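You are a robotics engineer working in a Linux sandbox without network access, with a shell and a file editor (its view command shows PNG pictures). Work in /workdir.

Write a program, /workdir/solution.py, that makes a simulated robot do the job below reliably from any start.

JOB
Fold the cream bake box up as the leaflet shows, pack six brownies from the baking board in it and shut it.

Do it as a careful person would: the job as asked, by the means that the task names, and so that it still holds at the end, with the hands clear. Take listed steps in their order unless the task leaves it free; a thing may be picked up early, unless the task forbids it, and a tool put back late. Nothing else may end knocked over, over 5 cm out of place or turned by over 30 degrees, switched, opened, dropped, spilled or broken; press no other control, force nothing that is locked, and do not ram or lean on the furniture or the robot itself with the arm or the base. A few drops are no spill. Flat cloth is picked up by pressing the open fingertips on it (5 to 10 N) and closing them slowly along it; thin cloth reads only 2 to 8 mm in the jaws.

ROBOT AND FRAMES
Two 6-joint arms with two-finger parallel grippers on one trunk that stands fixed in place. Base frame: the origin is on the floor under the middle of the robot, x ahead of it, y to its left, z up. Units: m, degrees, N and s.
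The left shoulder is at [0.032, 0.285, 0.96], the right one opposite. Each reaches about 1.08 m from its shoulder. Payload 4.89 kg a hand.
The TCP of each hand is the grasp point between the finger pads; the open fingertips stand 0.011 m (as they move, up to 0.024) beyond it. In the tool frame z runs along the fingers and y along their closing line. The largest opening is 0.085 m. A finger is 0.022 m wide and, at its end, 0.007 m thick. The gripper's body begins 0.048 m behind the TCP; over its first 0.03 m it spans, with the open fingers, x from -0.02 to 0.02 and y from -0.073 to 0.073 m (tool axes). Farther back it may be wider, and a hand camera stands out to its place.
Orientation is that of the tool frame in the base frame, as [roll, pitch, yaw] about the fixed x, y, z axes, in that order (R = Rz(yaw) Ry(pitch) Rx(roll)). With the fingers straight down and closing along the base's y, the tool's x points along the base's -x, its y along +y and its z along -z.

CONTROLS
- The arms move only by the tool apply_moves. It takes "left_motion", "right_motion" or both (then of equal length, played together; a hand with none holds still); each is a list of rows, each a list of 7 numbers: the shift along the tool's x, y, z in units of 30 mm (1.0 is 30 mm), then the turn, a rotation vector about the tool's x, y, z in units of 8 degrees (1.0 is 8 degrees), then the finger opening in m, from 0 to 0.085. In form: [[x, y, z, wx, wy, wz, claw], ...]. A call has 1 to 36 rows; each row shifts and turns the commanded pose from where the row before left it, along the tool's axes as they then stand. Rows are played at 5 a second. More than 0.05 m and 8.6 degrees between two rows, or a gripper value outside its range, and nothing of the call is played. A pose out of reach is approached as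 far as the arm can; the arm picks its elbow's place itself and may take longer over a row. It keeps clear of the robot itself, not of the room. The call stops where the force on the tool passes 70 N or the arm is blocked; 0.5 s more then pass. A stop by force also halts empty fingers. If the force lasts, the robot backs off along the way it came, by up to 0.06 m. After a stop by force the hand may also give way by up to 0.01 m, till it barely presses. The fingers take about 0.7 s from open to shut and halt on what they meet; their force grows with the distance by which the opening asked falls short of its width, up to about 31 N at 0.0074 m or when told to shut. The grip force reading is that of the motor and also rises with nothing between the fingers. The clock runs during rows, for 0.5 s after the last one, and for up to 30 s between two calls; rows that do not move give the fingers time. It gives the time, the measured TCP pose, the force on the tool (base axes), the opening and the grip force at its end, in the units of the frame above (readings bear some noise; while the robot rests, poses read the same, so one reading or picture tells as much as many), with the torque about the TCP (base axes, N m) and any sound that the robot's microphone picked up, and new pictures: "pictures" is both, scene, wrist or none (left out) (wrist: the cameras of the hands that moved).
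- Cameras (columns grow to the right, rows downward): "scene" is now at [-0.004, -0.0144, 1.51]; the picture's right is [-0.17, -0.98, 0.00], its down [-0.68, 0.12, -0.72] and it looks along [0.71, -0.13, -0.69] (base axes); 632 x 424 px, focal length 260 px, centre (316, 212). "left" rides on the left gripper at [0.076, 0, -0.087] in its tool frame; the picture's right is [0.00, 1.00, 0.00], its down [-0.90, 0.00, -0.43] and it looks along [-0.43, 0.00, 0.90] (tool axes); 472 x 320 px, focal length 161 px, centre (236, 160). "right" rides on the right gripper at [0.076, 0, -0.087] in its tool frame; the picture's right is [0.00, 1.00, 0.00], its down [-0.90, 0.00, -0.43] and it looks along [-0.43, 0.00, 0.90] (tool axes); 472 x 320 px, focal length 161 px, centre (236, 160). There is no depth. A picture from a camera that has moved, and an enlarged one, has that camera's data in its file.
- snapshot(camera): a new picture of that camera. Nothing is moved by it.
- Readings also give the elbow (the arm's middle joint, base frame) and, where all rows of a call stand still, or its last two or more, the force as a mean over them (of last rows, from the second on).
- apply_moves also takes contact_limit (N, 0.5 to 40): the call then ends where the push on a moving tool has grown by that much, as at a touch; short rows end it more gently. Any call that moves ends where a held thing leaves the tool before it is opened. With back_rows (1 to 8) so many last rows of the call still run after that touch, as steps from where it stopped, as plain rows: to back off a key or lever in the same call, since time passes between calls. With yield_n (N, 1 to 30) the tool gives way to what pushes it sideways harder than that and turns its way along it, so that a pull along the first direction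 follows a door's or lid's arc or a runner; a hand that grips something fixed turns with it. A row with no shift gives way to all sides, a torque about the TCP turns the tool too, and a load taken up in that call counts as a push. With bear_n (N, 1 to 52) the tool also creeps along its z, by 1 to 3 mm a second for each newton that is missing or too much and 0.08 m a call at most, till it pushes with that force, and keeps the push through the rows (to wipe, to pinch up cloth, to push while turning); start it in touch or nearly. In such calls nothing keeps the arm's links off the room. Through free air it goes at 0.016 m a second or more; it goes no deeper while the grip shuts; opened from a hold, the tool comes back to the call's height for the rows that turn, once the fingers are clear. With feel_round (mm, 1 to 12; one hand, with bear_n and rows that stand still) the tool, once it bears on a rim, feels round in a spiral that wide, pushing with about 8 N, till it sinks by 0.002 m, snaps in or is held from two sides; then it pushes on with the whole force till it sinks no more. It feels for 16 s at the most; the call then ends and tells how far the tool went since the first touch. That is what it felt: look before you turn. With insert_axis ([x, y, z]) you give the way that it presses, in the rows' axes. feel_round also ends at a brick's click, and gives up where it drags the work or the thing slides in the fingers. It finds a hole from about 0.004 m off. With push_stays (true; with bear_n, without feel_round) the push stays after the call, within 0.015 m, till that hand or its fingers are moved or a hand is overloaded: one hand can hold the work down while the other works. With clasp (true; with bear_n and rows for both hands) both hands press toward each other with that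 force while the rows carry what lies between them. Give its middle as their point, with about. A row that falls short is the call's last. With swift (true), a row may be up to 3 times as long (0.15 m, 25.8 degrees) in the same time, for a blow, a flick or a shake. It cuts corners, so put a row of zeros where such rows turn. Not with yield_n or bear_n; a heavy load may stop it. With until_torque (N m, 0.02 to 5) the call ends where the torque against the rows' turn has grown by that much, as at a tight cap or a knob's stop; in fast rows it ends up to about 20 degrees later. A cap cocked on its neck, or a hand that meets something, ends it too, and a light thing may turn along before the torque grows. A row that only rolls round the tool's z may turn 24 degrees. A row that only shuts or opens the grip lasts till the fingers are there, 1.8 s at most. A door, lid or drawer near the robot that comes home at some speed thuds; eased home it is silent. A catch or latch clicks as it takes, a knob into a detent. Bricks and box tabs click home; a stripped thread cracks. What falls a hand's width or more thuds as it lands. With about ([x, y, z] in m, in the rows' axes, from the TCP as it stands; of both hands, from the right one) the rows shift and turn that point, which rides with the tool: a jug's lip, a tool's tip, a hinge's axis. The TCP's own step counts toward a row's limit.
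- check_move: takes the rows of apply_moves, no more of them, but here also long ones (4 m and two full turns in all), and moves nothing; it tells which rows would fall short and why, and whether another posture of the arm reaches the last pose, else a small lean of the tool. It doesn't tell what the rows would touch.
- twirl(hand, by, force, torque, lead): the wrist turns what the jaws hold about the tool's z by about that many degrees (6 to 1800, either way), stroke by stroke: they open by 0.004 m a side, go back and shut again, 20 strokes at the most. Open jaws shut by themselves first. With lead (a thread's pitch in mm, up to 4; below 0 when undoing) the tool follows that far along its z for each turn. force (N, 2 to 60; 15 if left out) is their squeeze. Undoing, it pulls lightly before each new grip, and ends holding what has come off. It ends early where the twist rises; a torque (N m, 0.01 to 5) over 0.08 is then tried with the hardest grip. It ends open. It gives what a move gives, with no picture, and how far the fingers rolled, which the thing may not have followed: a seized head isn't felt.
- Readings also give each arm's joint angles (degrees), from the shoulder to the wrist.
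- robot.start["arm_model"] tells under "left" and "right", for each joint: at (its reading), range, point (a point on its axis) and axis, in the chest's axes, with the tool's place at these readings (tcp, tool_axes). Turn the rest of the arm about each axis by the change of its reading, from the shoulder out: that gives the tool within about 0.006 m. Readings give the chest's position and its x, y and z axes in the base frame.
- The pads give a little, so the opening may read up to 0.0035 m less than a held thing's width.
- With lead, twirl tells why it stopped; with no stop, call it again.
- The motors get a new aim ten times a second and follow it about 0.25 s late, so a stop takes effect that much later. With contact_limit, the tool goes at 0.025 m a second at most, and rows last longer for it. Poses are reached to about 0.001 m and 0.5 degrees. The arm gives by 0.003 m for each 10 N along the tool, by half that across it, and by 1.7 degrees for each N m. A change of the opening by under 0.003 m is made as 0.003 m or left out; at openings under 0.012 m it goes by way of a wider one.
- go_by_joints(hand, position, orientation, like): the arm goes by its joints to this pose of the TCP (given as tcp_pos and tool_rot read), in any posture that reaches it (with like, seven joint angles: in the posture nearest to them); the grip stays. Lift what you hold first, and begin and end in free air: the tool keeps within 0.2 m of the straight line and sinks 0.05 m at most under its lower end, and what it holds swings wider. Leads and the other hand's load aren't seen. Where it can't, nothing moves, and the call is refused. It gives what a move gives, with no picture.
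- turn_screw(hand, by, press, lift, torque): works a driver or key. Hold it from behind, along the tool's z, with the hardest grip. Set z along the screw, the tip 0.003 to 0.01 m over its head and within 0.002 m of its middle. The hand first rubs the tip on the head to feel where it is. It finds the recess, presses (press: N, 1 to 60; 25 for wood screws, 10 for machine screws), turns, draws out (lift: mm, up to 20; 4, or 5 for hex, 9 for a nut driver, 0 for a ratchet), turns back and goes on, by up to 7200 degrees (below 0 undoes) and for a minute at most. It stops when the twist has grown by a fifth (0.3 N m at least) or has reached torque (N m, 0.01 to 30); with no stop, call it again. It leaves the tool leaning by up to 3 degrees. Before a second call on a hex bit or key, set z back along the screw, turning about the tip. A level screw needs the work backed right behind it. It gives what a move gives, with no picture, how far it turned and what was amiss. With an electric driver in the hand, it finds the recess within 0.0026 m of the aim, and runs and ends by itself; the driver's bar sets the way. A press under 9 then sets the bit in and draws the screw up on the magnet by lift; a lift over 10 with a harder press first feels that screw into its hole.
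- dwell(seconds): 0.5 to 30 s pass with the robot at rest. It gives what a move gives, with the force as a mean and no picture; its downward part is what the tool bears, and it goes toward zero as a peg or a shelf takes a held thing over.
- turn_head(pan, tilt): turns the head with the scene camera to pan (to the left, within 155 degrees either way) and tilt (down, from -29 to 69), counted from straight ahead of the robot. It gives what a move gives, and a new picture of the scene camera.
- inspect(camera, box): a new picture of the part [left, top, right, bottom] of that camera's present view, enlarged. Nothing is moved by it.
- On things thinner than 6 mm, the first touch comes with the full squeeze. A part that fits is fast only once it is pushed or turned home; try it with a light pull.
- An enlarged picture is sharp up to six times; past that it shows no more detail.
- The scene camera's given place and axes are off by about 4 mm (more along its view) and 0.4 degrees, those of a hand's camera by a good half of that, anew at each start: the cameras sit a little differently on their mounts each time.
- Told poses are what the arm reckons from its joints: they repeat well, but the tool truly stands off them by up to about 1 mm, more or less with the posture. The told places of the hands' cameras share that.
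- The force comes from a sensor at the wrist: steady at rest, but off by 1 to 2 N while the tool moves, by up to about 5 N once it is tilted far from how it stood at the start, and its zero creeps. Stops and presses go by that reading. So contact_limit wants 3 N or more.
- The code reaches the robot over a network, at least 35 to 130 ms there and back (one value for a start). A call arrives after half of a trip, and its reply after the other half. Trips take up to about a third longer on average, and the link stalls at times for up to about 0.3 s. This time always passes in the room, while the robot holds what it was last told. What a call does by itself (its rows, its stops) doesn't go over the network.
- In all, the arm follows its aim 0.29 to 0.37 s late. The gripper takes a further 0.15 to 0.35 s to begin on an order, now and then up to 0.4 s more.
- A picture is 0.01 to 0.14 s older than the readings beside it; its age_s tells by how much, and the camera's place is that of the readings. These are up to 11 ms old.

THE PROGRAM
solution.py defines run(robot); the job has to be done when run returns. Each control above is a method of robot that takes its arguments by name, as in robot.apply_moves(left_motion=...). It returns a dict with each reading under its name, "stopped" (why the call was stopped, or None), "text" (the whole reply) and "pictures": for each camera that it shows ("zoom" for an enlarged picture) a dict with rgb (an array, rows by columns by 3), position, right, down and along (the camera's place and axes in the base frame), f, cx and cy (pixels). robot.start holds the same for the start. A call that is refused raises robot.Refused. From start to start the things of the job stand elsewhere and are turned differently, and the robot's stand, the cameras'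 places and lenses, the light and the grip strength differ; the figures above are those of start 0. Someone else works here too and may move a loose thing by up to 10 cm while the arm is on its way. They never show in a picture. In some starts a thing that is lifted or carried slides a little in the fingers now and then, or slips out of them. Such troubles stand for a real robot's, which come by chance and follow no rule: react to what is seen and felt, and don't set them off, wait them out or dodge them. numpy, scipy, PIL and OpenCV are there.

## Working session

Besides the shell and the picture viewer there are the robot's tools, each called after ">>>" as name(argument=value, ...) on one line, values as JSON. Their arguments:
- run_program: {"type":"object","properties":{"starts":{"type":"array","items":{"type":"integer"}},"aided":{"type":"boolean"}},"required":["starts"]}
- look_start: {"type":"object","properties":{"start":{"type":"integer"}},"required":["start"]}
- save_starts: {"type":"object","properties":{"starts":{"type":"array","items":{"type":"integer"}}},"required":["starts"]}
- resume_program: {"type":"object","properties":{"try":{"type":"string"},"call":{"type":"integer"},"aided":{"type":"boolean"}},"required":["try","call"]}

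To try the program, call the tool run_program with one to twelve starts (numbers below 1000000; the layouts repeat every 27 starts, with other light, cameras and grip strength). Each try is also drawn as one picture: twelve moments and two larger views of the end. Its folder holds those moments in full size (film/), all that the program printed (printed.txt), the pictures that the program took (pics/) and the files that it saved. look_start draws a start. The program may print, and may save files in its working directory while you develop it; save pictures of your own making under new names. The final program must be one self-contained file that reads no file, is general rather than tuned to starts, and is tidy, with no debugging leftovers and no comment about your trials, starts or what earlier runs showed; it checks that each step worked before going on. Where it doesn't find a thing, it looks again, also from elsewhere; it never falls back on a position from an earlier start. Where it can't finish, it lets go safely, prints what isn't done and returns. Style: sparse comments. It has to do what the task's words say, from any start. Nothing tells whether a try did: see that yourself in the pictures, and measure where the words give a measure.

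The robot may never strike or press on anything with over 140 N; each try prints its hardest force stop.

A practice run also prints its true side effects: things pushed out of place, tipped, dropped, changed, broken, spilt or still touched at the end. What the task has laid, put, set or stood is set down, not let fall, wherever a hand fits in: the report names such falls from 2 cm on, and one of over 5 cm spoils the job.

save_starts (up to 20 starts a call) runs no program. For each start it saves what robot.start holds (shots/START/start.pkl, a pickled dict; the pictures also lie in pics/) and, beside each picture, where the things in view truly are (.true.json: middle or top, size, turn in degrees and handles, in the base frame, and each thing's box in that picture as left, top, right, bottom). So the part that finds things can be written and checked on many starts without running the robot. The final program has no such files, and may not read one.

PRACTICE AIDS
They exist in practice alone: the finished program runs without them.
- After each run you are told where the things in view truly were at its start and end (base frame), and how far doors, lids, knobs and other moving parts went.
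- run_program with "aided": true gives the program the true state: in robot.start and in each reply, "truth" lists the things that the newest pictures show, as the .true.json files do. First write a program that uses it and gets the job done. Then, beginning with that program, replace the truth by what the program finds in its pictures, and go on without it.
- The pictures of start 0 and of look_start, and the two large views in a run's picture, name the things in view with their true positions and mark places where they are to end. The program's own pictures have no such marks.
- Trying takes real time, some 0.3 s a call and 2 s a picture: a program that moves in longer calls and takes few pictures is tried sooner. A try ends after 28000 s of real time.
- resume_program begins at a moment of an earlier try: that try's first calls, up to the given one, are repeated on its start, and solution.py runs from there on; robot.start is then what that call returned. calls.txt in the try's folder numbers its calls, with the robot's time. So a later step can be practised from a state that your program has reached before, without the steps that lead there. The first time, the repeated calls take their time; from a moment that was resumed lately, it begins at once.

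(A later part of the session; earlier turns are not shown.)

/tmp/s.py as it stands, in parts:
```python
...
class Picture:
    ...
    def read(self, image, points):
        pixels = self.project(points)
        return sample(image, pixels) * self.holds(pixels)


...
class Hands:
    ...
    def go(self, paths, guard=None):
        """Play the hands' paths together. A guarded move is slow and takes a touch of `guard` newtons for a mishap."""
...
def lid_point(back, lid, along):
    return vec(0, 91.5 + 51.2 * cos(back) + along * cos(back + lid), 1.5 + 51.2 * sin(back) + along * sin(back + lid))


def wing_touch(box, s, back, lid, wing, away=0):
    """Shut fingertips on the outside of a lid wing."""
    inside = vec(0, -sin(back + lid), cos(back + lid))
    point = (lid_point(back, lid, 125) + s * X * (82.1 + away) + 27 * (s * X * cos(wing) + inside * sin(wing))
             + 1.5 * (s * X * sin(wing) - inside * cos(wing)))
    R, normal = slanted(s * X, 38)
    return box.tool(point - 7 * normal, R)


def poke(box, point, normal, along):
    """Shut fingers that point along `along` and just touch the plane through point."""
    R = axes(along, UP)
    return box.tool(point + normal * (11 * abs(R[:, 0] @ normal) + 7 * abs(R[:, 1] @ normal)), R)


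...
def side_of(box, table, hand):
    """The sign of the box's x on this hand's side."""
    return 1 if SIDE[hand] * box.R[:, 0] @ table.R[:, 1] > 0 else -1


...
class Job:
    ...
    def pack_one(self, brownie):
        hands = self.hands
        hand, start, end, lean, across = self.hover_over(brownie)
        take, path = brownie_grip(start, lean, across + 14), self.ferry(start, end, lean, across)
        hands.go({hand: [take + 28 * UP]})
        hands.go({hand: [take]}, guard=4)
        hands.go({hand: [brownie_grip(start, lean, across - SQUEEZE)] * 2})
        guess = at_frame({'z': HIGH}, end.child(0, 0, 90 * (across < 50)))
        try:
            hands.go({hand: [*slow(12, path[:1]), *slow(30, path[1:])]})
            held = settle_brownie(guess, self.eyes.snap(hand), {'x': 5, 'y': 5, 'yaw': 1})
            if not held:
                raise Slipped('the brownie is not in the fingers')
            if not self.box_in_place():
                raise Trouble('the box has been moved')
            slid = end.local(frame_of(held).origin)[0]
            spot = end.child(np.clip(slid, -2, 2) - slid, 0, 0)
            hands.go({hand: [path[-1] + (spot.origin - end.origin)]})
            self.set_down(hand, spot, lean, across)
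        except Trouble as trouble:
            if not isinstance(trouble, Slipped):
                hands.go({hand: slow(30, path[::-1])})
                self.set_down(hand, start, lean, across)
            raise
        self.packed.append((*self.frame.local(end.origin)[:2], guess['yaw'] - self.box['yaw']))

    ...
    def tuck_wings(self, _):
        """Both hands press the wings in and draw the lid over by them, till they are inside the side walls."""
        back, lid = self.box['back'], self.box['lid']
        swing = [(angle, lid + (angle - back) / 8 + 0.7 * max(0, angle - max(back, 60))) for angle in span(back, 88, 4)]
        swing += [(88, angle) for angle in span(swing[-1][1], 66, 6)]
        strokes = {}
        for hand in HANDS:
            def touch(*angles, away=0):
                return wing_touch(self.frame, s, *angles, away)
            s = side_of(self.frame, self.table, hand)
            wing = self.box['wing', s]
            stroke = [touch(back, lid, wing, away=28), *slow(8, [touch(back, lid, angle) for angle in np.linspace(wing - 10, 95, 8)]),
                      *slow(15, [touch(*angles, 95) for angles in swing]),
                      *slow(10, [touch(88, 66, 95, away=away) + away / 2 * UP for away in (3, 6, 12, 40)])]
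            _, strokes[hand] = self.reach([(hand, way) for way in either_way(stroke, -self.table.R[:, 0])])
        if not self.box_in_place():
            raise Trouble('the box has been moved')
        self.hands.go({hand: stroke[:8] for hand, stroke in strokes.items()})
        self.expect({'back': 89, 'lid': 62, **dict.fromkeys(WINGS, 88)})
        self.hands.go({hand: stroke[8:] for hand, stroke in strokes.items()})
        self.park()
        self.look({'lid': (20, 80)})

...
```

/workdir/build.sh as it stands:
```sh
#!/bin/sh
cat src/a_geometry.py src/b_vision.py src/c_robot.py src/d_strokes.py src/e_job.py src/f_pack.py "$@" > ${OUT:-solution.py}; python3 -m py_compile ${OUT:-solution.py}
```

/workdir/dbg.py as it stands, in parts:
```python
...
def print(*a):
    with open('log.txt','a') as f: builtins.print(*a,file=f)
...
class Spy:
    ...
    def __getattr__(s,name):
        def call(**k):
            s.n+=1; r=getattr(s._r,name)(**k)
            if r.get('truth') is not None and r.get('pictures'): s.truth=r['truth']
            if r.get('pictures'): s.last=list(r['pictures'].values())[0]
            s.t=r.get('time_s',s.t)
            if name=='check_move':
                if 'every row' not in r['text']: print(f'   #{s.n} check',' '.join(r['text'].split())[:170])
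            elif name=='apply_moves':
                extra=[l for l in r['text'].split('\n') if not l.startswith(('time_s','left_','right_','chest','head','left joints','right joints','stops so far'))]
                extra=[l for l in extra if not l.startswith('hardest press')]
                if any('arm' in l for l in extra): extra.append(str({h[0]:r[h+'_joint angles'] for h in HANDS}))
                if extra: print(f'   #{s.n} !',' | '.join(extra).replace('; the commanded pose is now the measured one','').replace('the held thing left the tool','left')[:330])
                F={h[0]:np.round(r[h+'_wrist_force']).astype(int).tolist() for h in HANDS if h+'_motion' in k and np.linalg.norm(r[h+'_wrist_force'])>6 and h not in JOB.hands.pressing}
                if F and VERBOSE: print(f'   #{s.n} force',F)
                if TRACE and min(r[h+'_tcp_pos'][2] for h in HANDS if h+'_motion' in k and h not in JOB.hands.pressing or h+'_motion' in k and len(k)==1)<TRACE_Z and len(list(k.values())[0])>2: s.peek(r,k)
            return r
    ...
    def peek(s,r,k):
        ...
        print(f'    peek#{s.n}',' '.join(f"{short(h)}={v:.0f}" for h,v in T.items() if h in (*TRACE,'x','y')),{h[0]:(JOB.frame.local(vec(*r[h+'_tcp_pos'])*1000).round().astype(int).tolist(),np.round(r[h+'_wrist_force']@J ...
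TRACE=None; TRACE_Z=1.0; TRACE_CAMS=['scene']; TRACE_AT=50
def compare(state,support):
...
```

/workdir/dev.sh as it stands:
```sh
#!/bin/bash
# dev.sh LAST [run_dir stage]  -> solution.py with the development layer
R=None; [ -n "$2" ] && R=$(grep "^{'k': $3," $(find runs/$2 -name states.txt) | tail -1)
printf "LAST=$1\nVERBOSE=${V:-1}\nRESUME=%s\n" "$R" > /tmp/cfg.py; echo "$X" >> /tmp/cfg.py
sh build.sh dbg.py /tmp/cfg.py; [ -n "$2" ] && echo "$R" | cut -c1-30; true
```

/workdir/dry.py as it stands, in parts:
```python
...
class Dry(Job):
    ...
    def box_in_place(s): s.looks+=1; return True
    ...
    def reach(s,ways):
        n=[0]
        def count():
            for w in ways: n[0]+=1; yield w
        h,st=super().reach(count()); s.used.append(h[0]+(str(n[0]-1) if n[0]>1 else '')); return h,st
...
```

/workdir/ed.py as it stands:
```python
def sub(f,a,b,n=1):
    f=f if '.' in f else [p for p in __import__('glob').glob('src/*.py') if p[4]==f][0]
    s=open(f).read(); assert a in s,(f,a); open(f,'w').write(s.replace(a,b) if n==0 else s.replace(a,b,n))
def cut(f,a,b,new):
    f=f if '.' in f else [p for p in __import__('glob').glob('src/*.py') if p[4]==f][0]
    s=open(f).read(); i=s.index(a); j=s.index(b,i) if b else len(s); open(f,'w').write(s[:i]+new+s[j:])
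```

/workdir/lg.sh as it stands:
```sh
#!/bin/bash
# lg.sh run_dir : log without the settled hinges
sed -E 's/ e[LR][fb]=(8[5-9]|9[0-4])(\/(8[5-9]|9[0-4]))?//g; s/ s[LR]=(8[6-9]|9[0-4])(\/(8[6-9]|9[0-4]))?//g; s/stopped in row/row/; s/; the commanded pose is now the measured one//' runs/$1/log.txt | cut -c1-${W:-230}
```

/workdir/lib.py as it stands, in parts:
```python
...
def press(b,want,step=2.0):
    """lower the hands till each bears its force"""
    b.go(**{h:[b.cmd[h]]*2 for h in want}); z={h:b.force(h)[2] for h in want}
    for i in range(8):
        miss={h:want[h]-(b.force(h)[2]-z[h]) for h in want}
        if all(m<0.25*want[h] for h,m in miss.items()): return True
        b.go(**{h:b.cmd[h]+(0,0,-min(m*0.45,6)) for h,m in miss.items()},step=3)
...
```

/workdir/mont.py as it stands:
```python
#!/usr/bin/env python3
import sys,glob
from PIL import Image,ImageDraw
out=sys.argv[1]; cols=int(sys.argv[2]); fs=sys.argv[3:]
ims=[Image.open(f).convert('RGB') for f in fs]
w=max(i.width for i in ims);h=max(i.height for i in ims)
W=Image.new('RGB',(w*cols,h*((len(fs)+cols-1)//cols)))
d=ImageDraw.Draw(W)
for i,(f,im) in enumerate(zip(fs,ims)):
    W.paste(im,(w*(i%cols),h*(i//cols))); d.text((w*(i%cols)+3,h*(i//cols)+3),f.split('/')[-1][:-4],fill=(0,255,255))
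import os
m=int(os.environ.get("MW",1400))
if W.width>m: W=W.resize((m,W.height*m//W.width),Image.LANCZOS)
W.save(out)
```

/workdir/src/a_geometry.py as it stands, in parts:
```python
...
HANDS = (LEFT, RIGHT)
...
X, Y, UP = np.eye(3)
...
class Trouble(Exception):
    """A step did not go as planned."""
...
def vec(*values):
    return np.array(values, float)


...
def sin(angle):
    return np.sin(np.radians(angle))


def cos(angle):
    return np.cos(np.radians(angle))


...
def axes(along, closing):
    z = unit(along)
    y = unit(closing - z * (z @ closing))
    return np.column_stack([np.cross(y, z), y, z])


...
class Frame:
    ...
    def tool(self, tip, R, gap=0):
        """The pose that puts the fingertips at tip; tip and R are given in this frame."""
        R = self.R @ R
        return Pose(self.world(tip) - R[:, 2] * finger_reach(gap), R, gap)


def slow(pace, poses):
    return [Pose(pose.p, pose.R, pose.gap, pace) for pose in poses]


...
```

View /workdir/pics/m.png

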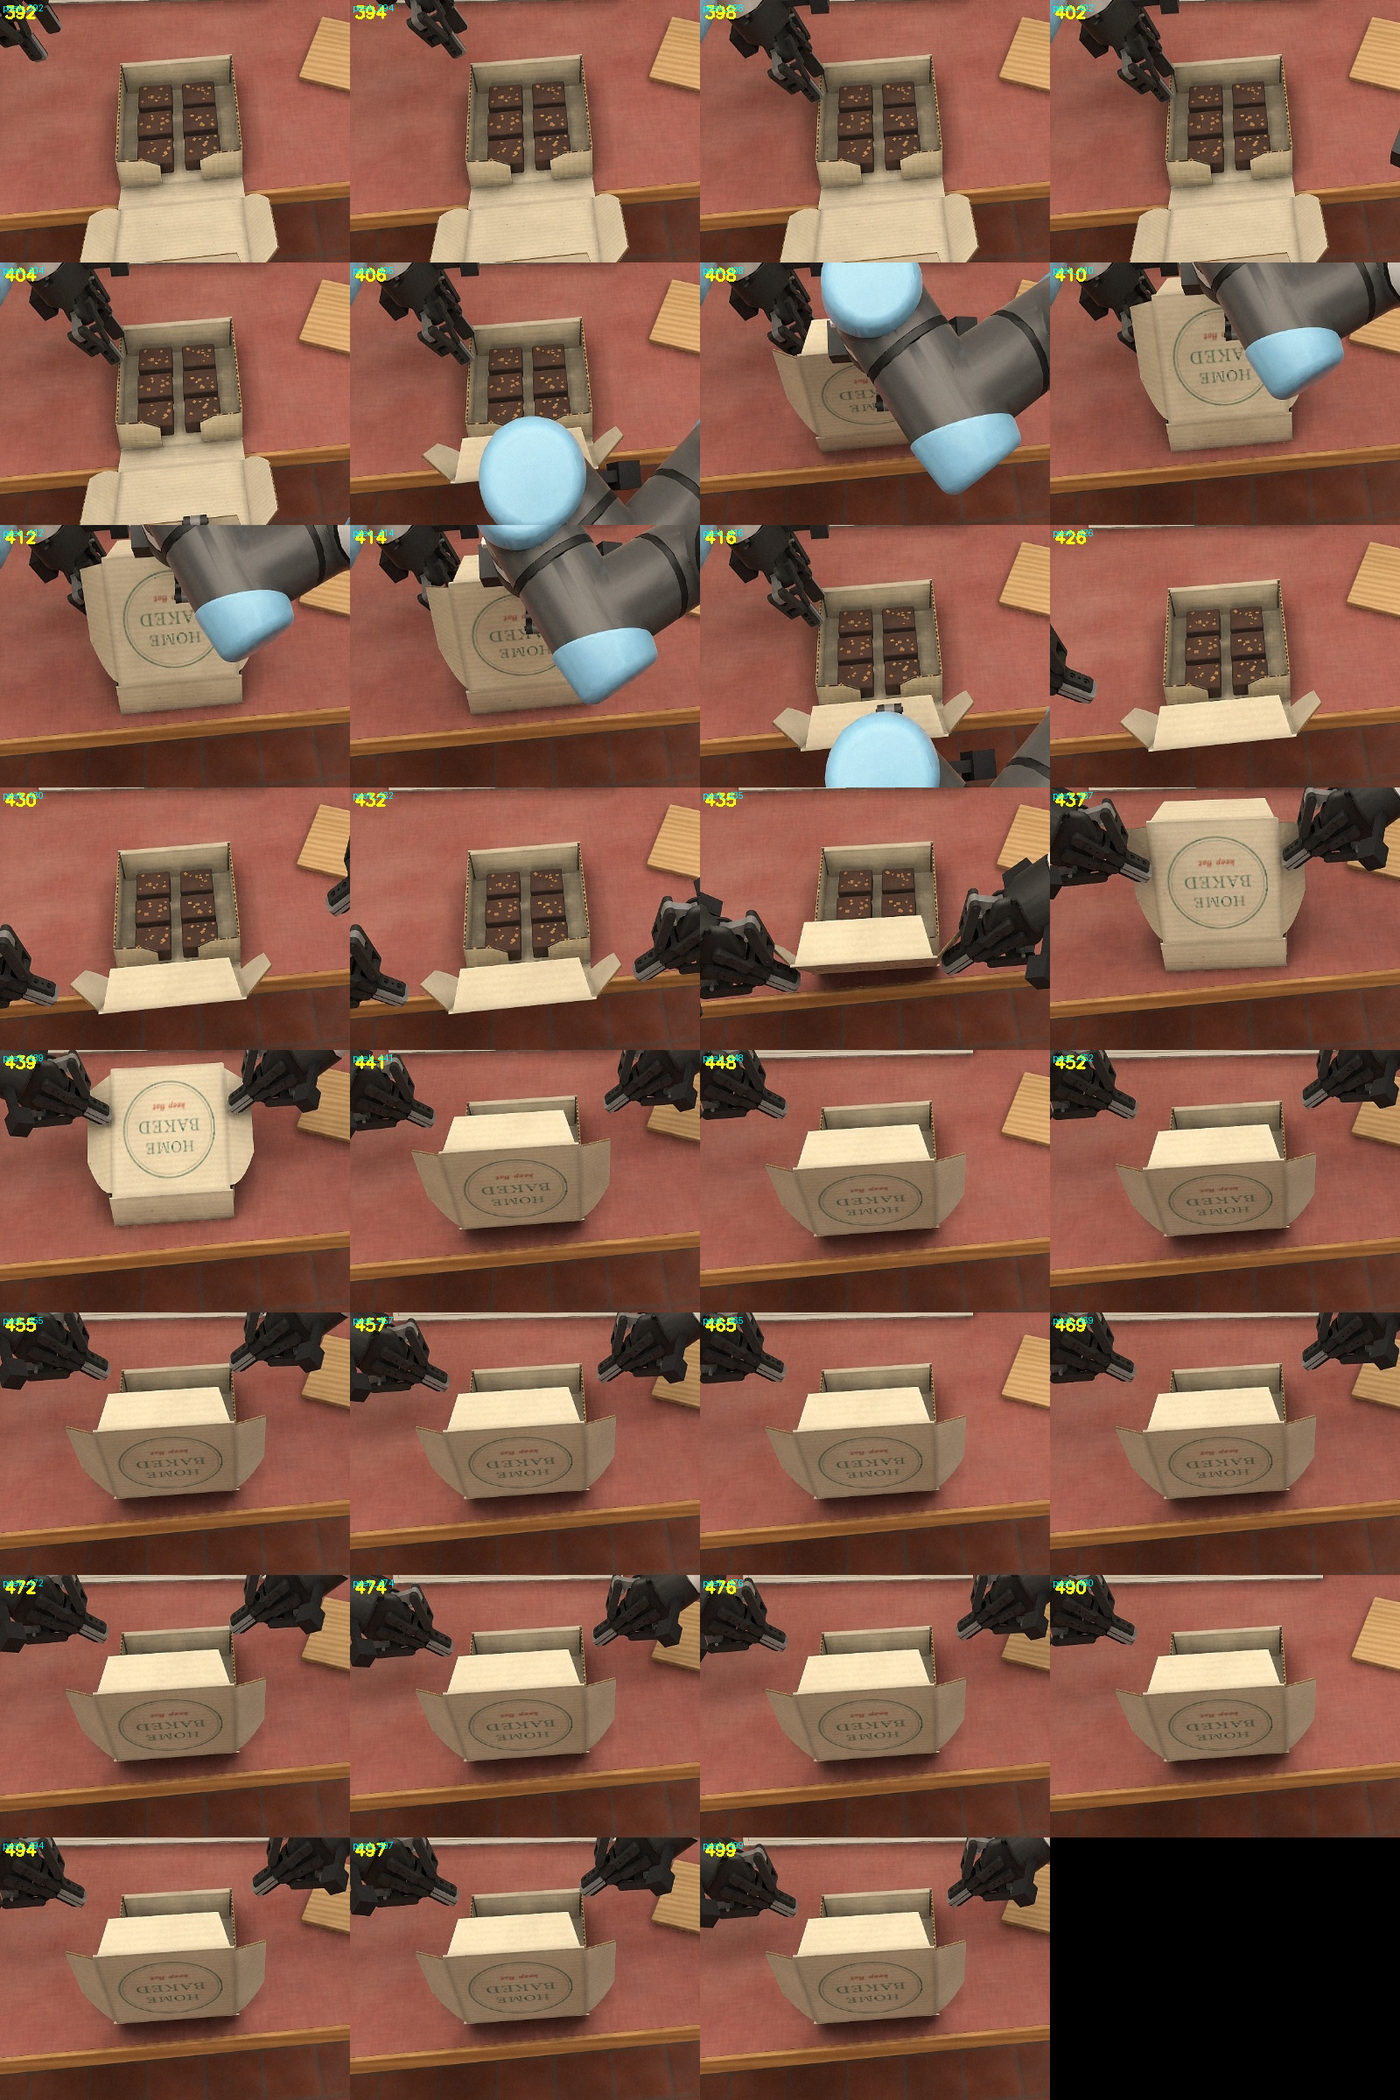

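```bash
cd /workdir && cat > /tmp/e.py <<'EOF'
from ed import *
cut('d','def wing_touch','def poke','''def wing_touch(box, s, back, lid, depth, out):
    """The side of the steep shut fingers beside a lid wing, their tips `depth` under the lid and `out` beyond its edge."""
    R = axes(-vec(s * sin(25), 0, cos(25)), s * Y)
    inside = vec(0, -sin(back + lid), cos(back + lid))
    return box.tool(lid_point(back, lid, 120) + inside * depth + s * X * (82 + out) + 11 * R[:, 0], R)


''')
cut('f','''        strokes = {}
        for hand in HANDS:''','''        if not self.box_in_place():
            raise Trouble('the box has been moved')
        self.hands.go({hand: stroke[:8]''','''        press = [(14, 50), (14, 25), (26, 13), (27, -1)]
        strokes = {}
        for hand in HANDS:
            touch = functools.partial(wing_touch, self.frame, side_of(self.frame, self.table, hand))
            stroke = [*slow(6, [touch(back, lid, *place) for place in press]),
                      *slow(15, [touch(*angles, *press[-1]) for angles in swing]),
                      *slow(10, [touch(88, 66, 27, out) + out / 2 * UP for out in (3, 6, 12, 40)])]
            _, strokes[hand] = self.reach([(hand, stroke)])
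''')
sub('f','stroke[:8] for','stroke[:3] for')
sub('f','stroke[8:] for','stroke[3:] for')
EOF
python3 /tmp/e.py; python3 - <<'EOF'
import numpy as np
exec(open('/workdir/src/a_geometry.py').read())
for s in (1,-1): print(axes(-vec(s * sin(25), 0, cos(25)), s * Y)[:,0])
EOF
cat dry.py | head -80; cat runs/037_start2/calls.txt | sed -n 415,430p | cut -c1-120
```

```text
[-0.90630779  0.          0.42261826]
[0.90630779 0.         0.42261826]
import pickle,sys,os,time,traceback
os.system('OUT=/tmp/s.py sh build.sh'); exec(open('/tmp/s.py').read())
np.set_printoptions(suppress=True,precision=1,linewidth=200)
L=pickle.load(open('layouts.pkl','rb'))
def solve(arm,q,pose,lim):
    for _ in range(20):
        p,R,P,W=arm.forward(q); e=np.r_[(pose.p-p)/300,Rotation.from_matrix(pose.R@R.T).as_rotvec()]
        if np.abs(e).max()<1e-3: return q
        J=np.vstack([np.cross(W,p-P).T/300,W.T]); d=J.T@np.linalg.solve(J@J.T+1e-5*np.eye(6),e)
        q=np.clip(q+np.degrees(d)*min(1,.4/np.abs(d).max()),*lim.T)
def segdist(a,b,c,d):
    t=np.linspace(0,1,7)[:,None]; return np.linalg.norm((a+(b-a)*t)[:,None]-(c+(d-c)*t),axis=-1).min()
class Fake:
    class Refused(Exception): pass
    def __init__(s,k):
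        r=pickle.load(open(f'shots/{k}/start.pkl','rb')); r.pop('pictures'); s.start=r; s.r=dict(r); s.t=0; s.notes={}; s.stage=''
        s.arm={h:Arm(r['arm_model'][h],r['chest position']) for h in HANDS}
        s.lim={h:np.array(r['arm_model'][h]['range'])[JOINTS]+np.outer([2,2,8,2,2,2],[1,-1]) for h in HANDS}
        s.q={h:vec(*r[h+'_joint angles'])[JOINTS] for h in HANDS}
        s.pose={h:Pose(vec(*r[h+'_tcp_pos'])*1000,Rotation.from_euler('xyz',r[h+'_tool_rot'],degrees=True).as_matrix(),85) for h in HANDS}
    def check_move(s,**k): return {'text':'ok'}
    def note(s,k,v):
        k=(s.stage,k); s.notes[k]=min(s.notes.get(k,1e9),v)
    def limbs(s,h):
        P=s.arm[h].forward(s.q[h])[2]; q=s.pose[h]; a=q.p+np.array([(0,0,-100),(30,0,-95),(85,0,-100),(0,0,5),(0,0,-40),(0,-45,-65),(0,45,-65)])@q.R.T
        return [(P[2],P[3],45),(P[3],P[4],52),(P[4],P[5],52),(P[5],a[0],42),(a[1],a[2],22),(a[3],a[4],14),(a[5],a[6],25)]
    def apply_moves(s,left_motion=None,right_motion=None,contact_limit=None):
        M={h:m for h,m in((LEFT,left_motion),(RIGHT,right_motion)) if m}; n=len(list(M.values())[0]); s.t+=.5
        for i in range(n):
            dt=.2
            for h,m in M.items():
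                row=vec(*m[i]); a=s.pose[h]
                assert np.linalg.norm(row[:3])*30<=50 and np.linalg.norm(row[3:6])*8<=8.6 and 0<=row[6]<=.085,row
                if np.abs(row[:6]).max()<1e-6 and abs(row[6]*1000-a.gap)>1: dt=1.0
                if contact_limit: dt=max(dt,np.linalg.norm(row[:3])*30/25)
                s.pose[h]=b=Pose(a.p+a.R@row[:3]*30,a.R@Rotation.from_rotvec(row[3:6]*8,degrees=True).as_matrix(),row[6]*1000)
                q=solve(s.arm[h],s.q[h],b,s.lim[h])
                if q is None: raise RuntimeError(f'IK {h} {b.p} {s.q[h]}')
                s.q[h]=q
            s.t+=dt
            if i%2==0 or i==n-1:
                A,B=s.limbs(LEFT),s.limbs(RIGHT)
                if np.linalg.norm(s.pose[LEFT].p-s.pose[RIGHT].p)<600: s.note('arms',min(segdist(a,b,c,d)-r-t for a,b,r in A for c,d,t in B))
                for h in M:
                    if s.pose[h].p[2]<900 and s.stage!='pack':
                        pts=np.vstack(finger_solids(s.pose[h])); low=pts[pts[:,2]<TABLE+36]
                        if len(low): s.note('goods',min(gap_to(low,b,(43,52)) for b in s.job.brownies or [s.job.board]))
                    for a,b,r in (A if h==LEFT else B)[1:5]:
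                        for p in(a,b):
                            if s.job.table and r==52: u=s.job.table.local(p); s.note('table',np.hypot(min(u[0],0),max(u[2],0))-70)
                            if s.job.table and p[2]-r<TABLE+300: s.note('leaflet',385+.3*(p[2]-TABLE)-s.job.table.local(p)[0]-r)
        for h in M:
            b=s.pose[h]; s.r.update({h+'_tcp_pos':list(b.p/1000),h+'_tool_rot':list(Rotation.from_matrix(b.R).as_euler('xyz',degrees=True)),h+'_finger_gap':max(b.gap,3)/1000,
              h+'_wrist_force':[0,0,30.*(b.p[2]<TABLE+14 or s.stage=="shut" and b.p[2]<TABLE+64)],h+'_joint angles':list(np.insert(s.q[h],2,0))})
        s.r.update(stopped=None,text='heard: click' if s.stage=='seat_front' else ''); return dict(s.r)
class Dry(Job):
    def look(s,unknown=None): s.looks+=1
    def box_in_place(s): s.looks+=1; return True
    def find_goods(s): s.park(); s.looks+=2
    def find_packed(s): pass
    def pack_one(s,b):
        w=s.packing_way(b)
        if not w: raise RuntimeError(f"no way for {b['x']:.0f},{b['y']:.0f},{b['yaw']:.0f} packed {len(s.packed)}")
        n=len(s.used); super().pack_one(b); e=s.frame.local(w[2].origin); s.used[n:]=[f'{w[0][0]}{w[3]:.0f}'+'*'*(w[4]<50)+f'({e[0]:.0f},{e[1]:.0f})']
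        s.brownies.remove(b); pass
    def survey(s):
        l=s.layout; s.looks=0
        s.hands.go({h:[REST[h]] for h in HANDS}); s.hands.rest_joints={h:s.hands.joints(h) for h in HANDS}
        s.box.update(l['box']); s.board=l['board']; s.brownies=[dict(b) for b in l['brownies']]; E=Frame(*l['edge']); s.table=E.child(0,E.local((600,40,TABLE))[1],0)
        s.eyes.snap=lambda h:None
    def reach(s,ways):
        n=[0]
        def count():
            for w in ways: n[0]+=1; yield w
        h,st=super().reach(count()); s.used.append(h[0]+(str(n[0]-1) if n[0]>1 else '')); return h,st
    def station(s,*a):
        f=super().station(*a); s.used.append('@%.0f'%s.table.local(f.origin)[1]); return f
def fit_brownie(b,*a): return b
settle_brownie=fit_brownie
def one(k,du=0):
415 819.8 s apply_moves
416 819.9 s inspect
417 823.1 s apply_moves
418 825.0 s apply_moves
419 825.1 s inspect
420 827.8 s apply_moves
421 828.8 s apply_moves
422 833.0 s apply_moves
423 834.6 s apply_moves
424 834.7 s check_move
425 838.5 s apply_moves
426 838.6 s inspect
427 839.8 s apply_moves
428 840.0 s check_move
429 843.2 s apply_moves
430 843.3 s inspect
```

```bash
cd /workdir && python3 - <<'EOF'
from ed import *
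sub('d','cos(25)), s * Y)','cos(25)), -s * Y)')
sub('dbg.py',"and len(list(k.values())[0])>2: s.peek(r,k)","and len(list(k.values())[0])>2 and TRACE_IF(): s.peek(r,k)")
sub('dbg.py',"TRACE=None;","TRACE_IN=None\ndef TRACE_IF(): return not TRACE_IN or any(f.name in TRACE_IN for f in traceback.extract_stack()) and not any(f.name in('reach','park') for f in traceback.extract_stack())\nTRACE=None;")
EOF
export OMP_NUM_THREADS=1; python3 dry.py 2 5 14 17 | cut -c1-400; X="TRACE=['back','lid','flap',*WINGS]; ROWS=9; TRACE_Z=1.1; TRACE_IN=('tuck_wings','press_lid')" bash dev.sh 9 036_start2 8
```

```text
5 |l l r @40 l l r|r l l l r r|r r r|@0 l r1|@0 l2 l r r r l|l r|@0 l2 r12(33,-52) r12(-32,-53) r12(32,-0) r12(-32,-1) r12(32,52) r12(-32,51)|l r l r r l t=644 looks=74 cpu=5 
2 |l r l @0 l l r|r l l l r r|r r r|@0 l r1|@0 l2 l r r r l|l r|@0 l2 r12(33,-52) r12(-32,-53) r12(32,-0) r12(-32,-1) r12(32,52) r12(-32,51)|l r l r r l t=645 looks=74 cpu=5 
14 |l r3 l @200 l l r|r3 l l l r r|r3 l l1 l1|@180 l r|@160 l r3 l l r r3 l|r l2|@160 l l12(33,-53) r12(-32,-53) l12(32,-0) r12(-32,-1) l12(33,52) r12(-33,52)|r l3 l r l r t=678 looks=78 cpu=7 sides:leaflet-33 e_lid:leaflet-49 shut:leaflet-34
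17 |l r1 l @120 l1 l r|r l l l r r|r r r|@60 l r1|@60 l2 l r r r l|l r|@40 l2 r20*(28,-49) r12*(-28,-49) r12(32,7) r12(-32,6) r12(32,58) r12(-32,57)|l r l r r l2 t=654 looks=74 cpu=8 
{'k': 8, 'n': 387, 'box': {'x'
```

>>> resume_program(try="036_start2", call=387, aided=true)

```text
start 2: the program ran to its end; ended at 987 s after 123 calls; force stops 0; side effects: none; picture: runs/038_start2/film.png
truly, at the start (base frame, m): cream bake box middle [0.767, 0.048, 0.741], turned -14.0 degrees; brownie middle [0.909, -0.24, 0.761], turned 155.0 degrees; cream bake box inside top [0.768, 0.05, 0.743], turned -14.0 degrees; brownie middle [0.874, -0.315, 0.761], turned 155.0 degrees; brownie middle [0.77, -0.359, 0.761], turned 158.0 degrees; brownie middle [0.839, -0.39, 0.761], turned 155.0 degrees; brownie middle [0.805, -0.283, 0.761], turned 153.0 degrees; brownie middle [0.839, -0.208, 0.761], turned 151.0 degrees; cream bake box left side middle [0.659, 0.075, 0.741], turned to 0.0 degrees (shut 90.0, open 0.0); cream bake box left back ear middle [0.687, 0.189, 0.741], turned to 0.0 degrees (shut 90.0, open 0.0); cream bake box back wall middle [0.796, 0.162, 0.741], turned to -0.0 degrees (shut 90.0, open 0.0); cream bake box left front ear middle [0.63, -0.039, 0.741], turned to -0.0 degrees (shut 90.0, open 0.0); cream bake box left lid wing middle [0.725, 0.299, 0.741], turned to 0.0 degrees (shut 90.0, open 0.0); cream bake box lid middle [0.823, 0.271, 0.741], turned to 0.0 degrees (shut 90.0, open 0.0); cream bake box front wall middle [0.739, -0.065, 0.741], turned to -0.0 degrees (shut 90.0, open 0.0); cream bake box wall top middle [0.732, -0.093, 0.741], turned to -0.0 degrees (shut 90.0, open 0.0)
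truly, at the end (base frame, m): cream bake box middle [0.772, 0.042, 0.741], turned 91.0 degrees; brownie middle [0.821, 0.079, 0.754], turned -179.0 degrees; cream bake box inside top [0.77, 0.042, 0.743], turned 91.0 degrees; brownie middle [0.821, 0.012, 0.754], turned -179.0 degrees; brownie middle [0.768, 0.079, 0.754], turned -178.0 degrees; brownie middle [0.77, 0.011, 0.754], turned -179.0 degrees; brownie middle [0.725, 0.008, 0.754], turned -178.0 degrees; brownie middle [0.723, 0.08, 0.754], turned -178.0 degrees
truly, parts that move: cream bake box left side turns from 90 (shut) to 0 (open) degrees: 0 at the start, 0 to 89.5 on the way, 89.5 at the end; cream bake box left back ear turns from 90 (shut) to 0 (open) degrees: 0 at the start, 0 to 108 on the way, 89 at the end; cream bake box back wall turns from 90 (shut) to 0 (open) degrees: -0 at the start, -0 to 78.4 on the way, 45.3 at the end; cream bake box left front ear turns from 90 (shut) to 0 (open) degrees: -0 at the start, -0 to 89.6 on the way, 89.6 at the end; cream bake box left lid wing turns from 90 (shut) to 0 (open) degrees: 0 at the start, 0 to 75.7 on the way, 25.5 at the end; cream bake box lid turns from 90 (shut) to 0 (open) degrees: 0 at the start, -1.1 to 78.2 on the way, 40.5 at the end; cream bake box front wall turns from 90 (shut) to 0 (open) degrees: -0 at the start, -0 to 89.5 on the way, 89.5 at the end; cream bake box wall top turns from 90 (shut) to 0 (open) degrees: -0 at the start, -0 to 92.6 on the way, 91.3 at the end
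```

```bash
cd /workdir && W=200 bash lg.sh 038_start2 | head -42; python3 mont.py pics/m.png 4 $(ls runs/038_start2/peek_*.jpg | head -12)
```

```text
== 8 shut #388 t=0 real=1
  #393 t=787 here e=(2.0,-1.9,-0.0) sup=0.89/231 d=1.8
   #395 force {'l': [-4, -1, 16]}
  #396 t=792 here e=(2.0,-1.8,-0.1) sup=0.91/224 d=1.8
  #411 t=827 find_box e=(1.9,-2.4,-0.1) sup=0.90/175 back=38/39 lid=1 flap=90 wL=40 wR=39
  #411 t=827 find_box e=(2.0,-2.1,-0.0) sup=0.89/173 back=39/39 lid=-0 flap=90 wL=40 wR=39
   #412 ! row 2 (left hand): left
  #426 t=856 here e=(2.3,-2.0,0.2) sup=0.91/205 d=0.6
    peek#428 wL=55 wR=55 flap=88 lid=-0 back=46 x=739 y=41 {'l': ([111, 210, 146], [2, 1, -3], 0), 'r': ([-113, 210, 144], [-1, -1, 0], 0)}
   #429 force {'l': [-2, 11, -2], 'r': [0, -10, 1]}
   #430 force {'l': [-1, 9, -2], 'r': [0, -8, -1]}
    peek#431 wL=76 wR=74 flap=88 lid=2 back=78 x=742 y=42 {'l': ([105, 115, 188], [9, 1, -2], 0), 'r': ([-106, 115, 186], [-8, 0, -1], 0)}
   #432 force {'l': [0, 8, 1], 'r': [1, -7, 3]}
    peek#433 wL=64 wR=61 lid=16 flap=88 x=767 y=42 {'l': ([105, 34, 178], [8, 0, 1], 0), 'r': ([-107, 34, 176], [-7, -1, 3], 0)}
   #434 force {'r': [-3, -2, 8]}
    peek#435 wL=7 wR=7 lid=74 flap=88 x=768 y=42 {'l': ([102, -26, 101], [1, 2, 4], 0), 'r': ([-105, -26, 100], [-2, 3, 8], 0)}
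    peek#437 wR=26 wL=26 x=768 y=42 {'l': ([143, -26, 118], [-1, 1, -2], 0), 'r': ([-144, -26, 117], [2, 0, 0], 0)}
  #440 t=875 find_box  sup=0.38/163 back=89 lid=78 flap=90 wL=88 wR=88
  #440 t=875 find_box  sup=0.62/82 back=38 lid=20 flap=90 wL=40 wR=39
  #451 t=896 here e=(3.2,36.7,-0.4) sup=0.63/82 d=0.5
    peek#453 wL=26 wR=26 flap=88 lid=33 back=42 x=768 y=42 {'l': ([112, 174, 165], [-1, 1, -2], 0), 'r': ([-113, 174, 163], [1, 0, 0], 0)}
    peek#456 wL=26 wR=26 lid=42 flap=88 back=57 x=768 y=42 {'l': ([103, 74, 181], [-1, 1, -2], 0), 'r': ([-104, 74, 180], [1, 0, 0], 0)}
    peek#458 wL=26 wR=26 lid=56 flap=88 x=768 y=42 {'l': ([102, 3, 148], [-1, 1, -2], 0), 'r': ([-104, 3, 146], [1, 0, 1], 0)}
    peek#460 wL=8 wR=8 lid=78 flap=88 x=768 y=42 {'l': ([116, -27, 103], [-1, 0, -2], 0), 'r': ([-116, -26, 101], [3, 0, 3], 0)}
    peek#462 wL=26 wR=22 x=768 y=42 {'l': ([144, -27, 116], [-1, 1, -2], 0), 'r': ([-144, -26, 115], [1, -1, 0], 0)}
  #465 t=916 find_box  sup=0.32/163 back=89 lid=76 flap=90 wL=88 wR=88
  #465 t=916 find_box  sup=0.07/82 back=38 lid=20 flap=90 wL=40 wR=39
  #468 t=919 find_box  sup=0.51/133 back=89 lid=32 flap=90 wL=88 wR=88
  #469 t=919 find_box  sup=0.76/89 back=37 lid=20 flap=90 wL=40 wR=39
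  #480 t=939 here e=(4.4,-4.7,0.3) sup=0.77/86 d=0.4
    peek#482 wL=26 wR=22 lid=38 flap=88 back=44 x=768 y=42 {'l': ([113, 177, 161], [-1, 1, -3], 0), 'r': ([-113, 176, 160], [1, 0, 0], 0)}
    peek#485 wR=22 wL=26 flap=88 lid=49 x=768 y=42 {'l': ([104, 76, 180], [-1, 1, -3], 0), 'r': ([-104, 76, 179], [1, 0, 0], 0)}
    peek#487 wR=22 wL=26 lid=61 flap=88 x=768 y=42 {'l': ([104, 4, 146], [-1, 1, -2], 0), 'r': ([-104, 4, 146], [1, 0, 1], 0)}
   #488 force {'l': [-4, -4, 8], 'r': [-3, 6, 11]}
    peek#489 wL=7 wR=8 lid=78 flap=88 x=772 y=43 {'l': ([115, -26, 106], [-4, 4, 8], 0), 'r': ([-115, -26, 107], [6, 3, 11], 0)}
    peek#491 wL=22 wR=21 flap=88 lid=67 x=772 y=42 {'l': ([145, -27, 115], [-1, 0, -2], 0), 'r': ([-145, -26, 114], [2, -1, 0], 0)}
  #494 t=959 find_box  sup=0.50/136 back=89 lid=29 flap=90 wL=88 wR=88
  #494 t=959 find_box  sup=0.58/90 back=36 lid=21 flap=90 wL=40 wR=39
  #505 t=979 here e=(9.7,-12.3,0.9) sup=0.63/101 d=7.6
tucking the wings in: the box has been moved; trying again
  #510 t=987 find_box  sup=0.64/90 back=37 lid=20 flap=90 wL=40 wR=39
STOP shut Trouble('tucking the wings in did not work')
```

View /workdir/pics/m.png

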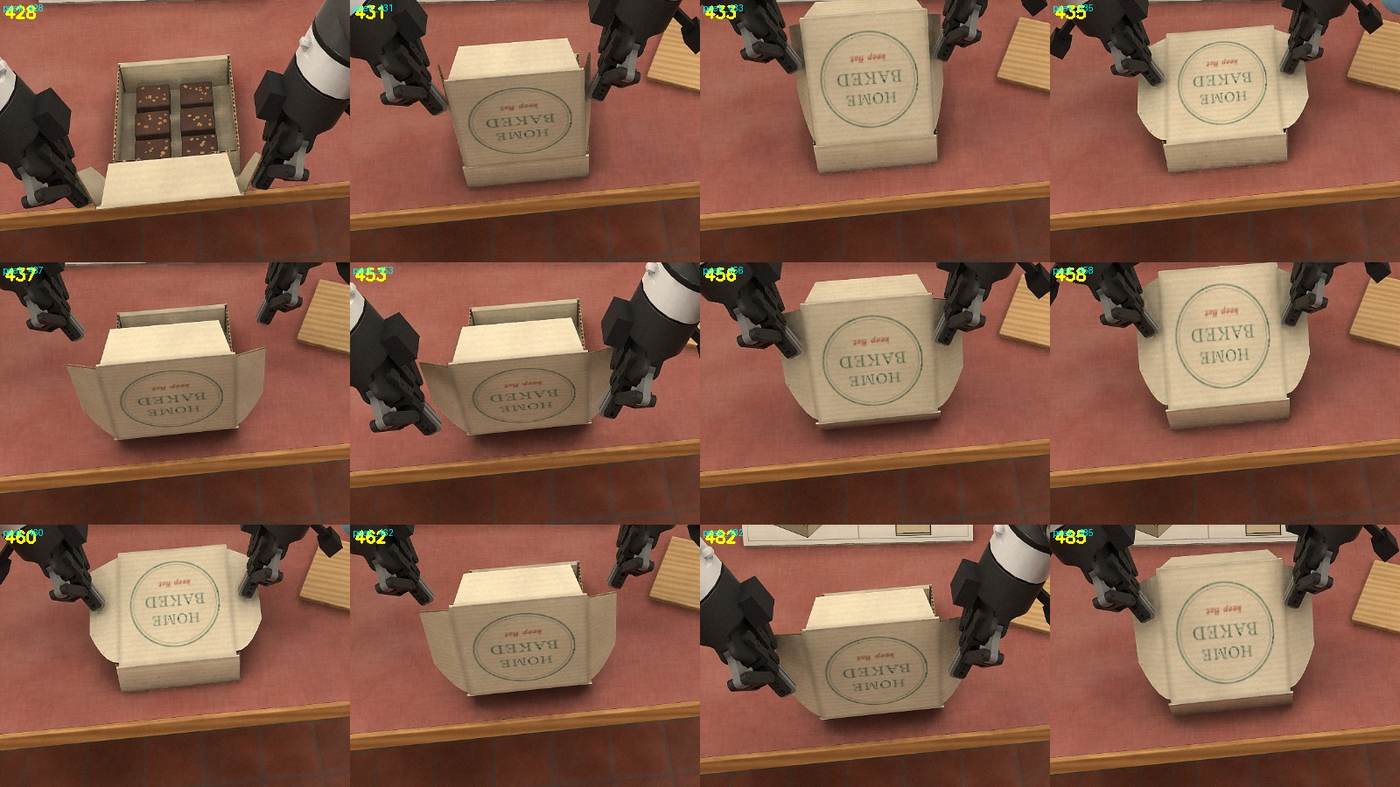

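```bash
cd /workdir && sed -n 195,240p job.py; cat e17.py; ls runs/029_start2 runs/030_start2; tail -25 runs/029_start2/printed.txt | cut -c1-260; head -30 runs/030_start2/printed.txt | cut -c1-260
```

```text
def run(robot):
    s=j=Job(robot,Frame(615,97,0),Frame(745.3,3.8,90.6)); b=j.b; F=s.F
    def see(t=''): lid_state(peek(b,F.pt((0,0,70)),t,60),F)
    both=lambda f: {h:f(h,SIDE[h]) for h in(LEFT,RIGHT)}
    W=s.wing_pose
    b.go(**both(lambda h,sx: [W(sx,88,a,95) for a in span(58,71,4)]),step=15); b.log('deep',F); see()
    b.go(**both(lambda h,sx: [W(sx,88,71,95,out=o)+(0,0,o/2) for o in(3,6,12,30)]),step=15); b.log('rel',F); see()
    b.go(right=[s.raised(RIGHT,190),s.top_pose(-1,90,55,25)],left=[s.raised(LEFT,150),s.flap_pose(1,90,66,80,25)]); see()
    b.go(right=[s.top_pose(-1,90,a) for a in span(52,70,3)],step=8); b.log('top',F); see()
    b.hold=RIGHT
    b.go(left=[s.flap_pose(1,90,70,a) for a in span(70,106,6)],step=8); b.log('flap',F); see()
    for a0,a1 in((70,76),(76,79)):
        b.go(right=[s.top_pose(-1,90,a) for a in span(a0,a1,2)],left=[s.flap_pose(1,90,a,106) for a in span(a0,a1,2)],step=8); b.log(f'in {a1}',F); see()
    b.go(left=[s.flap_pose(1,90,79,106,15),s.flap_pose(1,90,79,106,15)+F.R@A(60,0,60)],step=12); see()
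    for a0,a1 in((79,86),(86,91),(91,94)):
        b.go(right=[s.top_pose(-1,90,a) for a in span(a0,a1,2)],step=8); b.log(f'down {a1}',F); see()
    b.go(right=[s.top_pose(-1,90,94)]*20); b.hold=None
    b.go(right=[s.top_pose(-1,90,90,15)]*5,step=4); see('rel')
    robot.dwell(seconds=10); see('10s')
    robot.dwell(seconds=30); see('40s')
runs/029_start2:
calls.txt
film
film.png
log.txt
pics
printed.txt
solution.py

runs/030_start2:
calls.txt
film
film.png
log.txt
pics
printed.txt
solution.py
```

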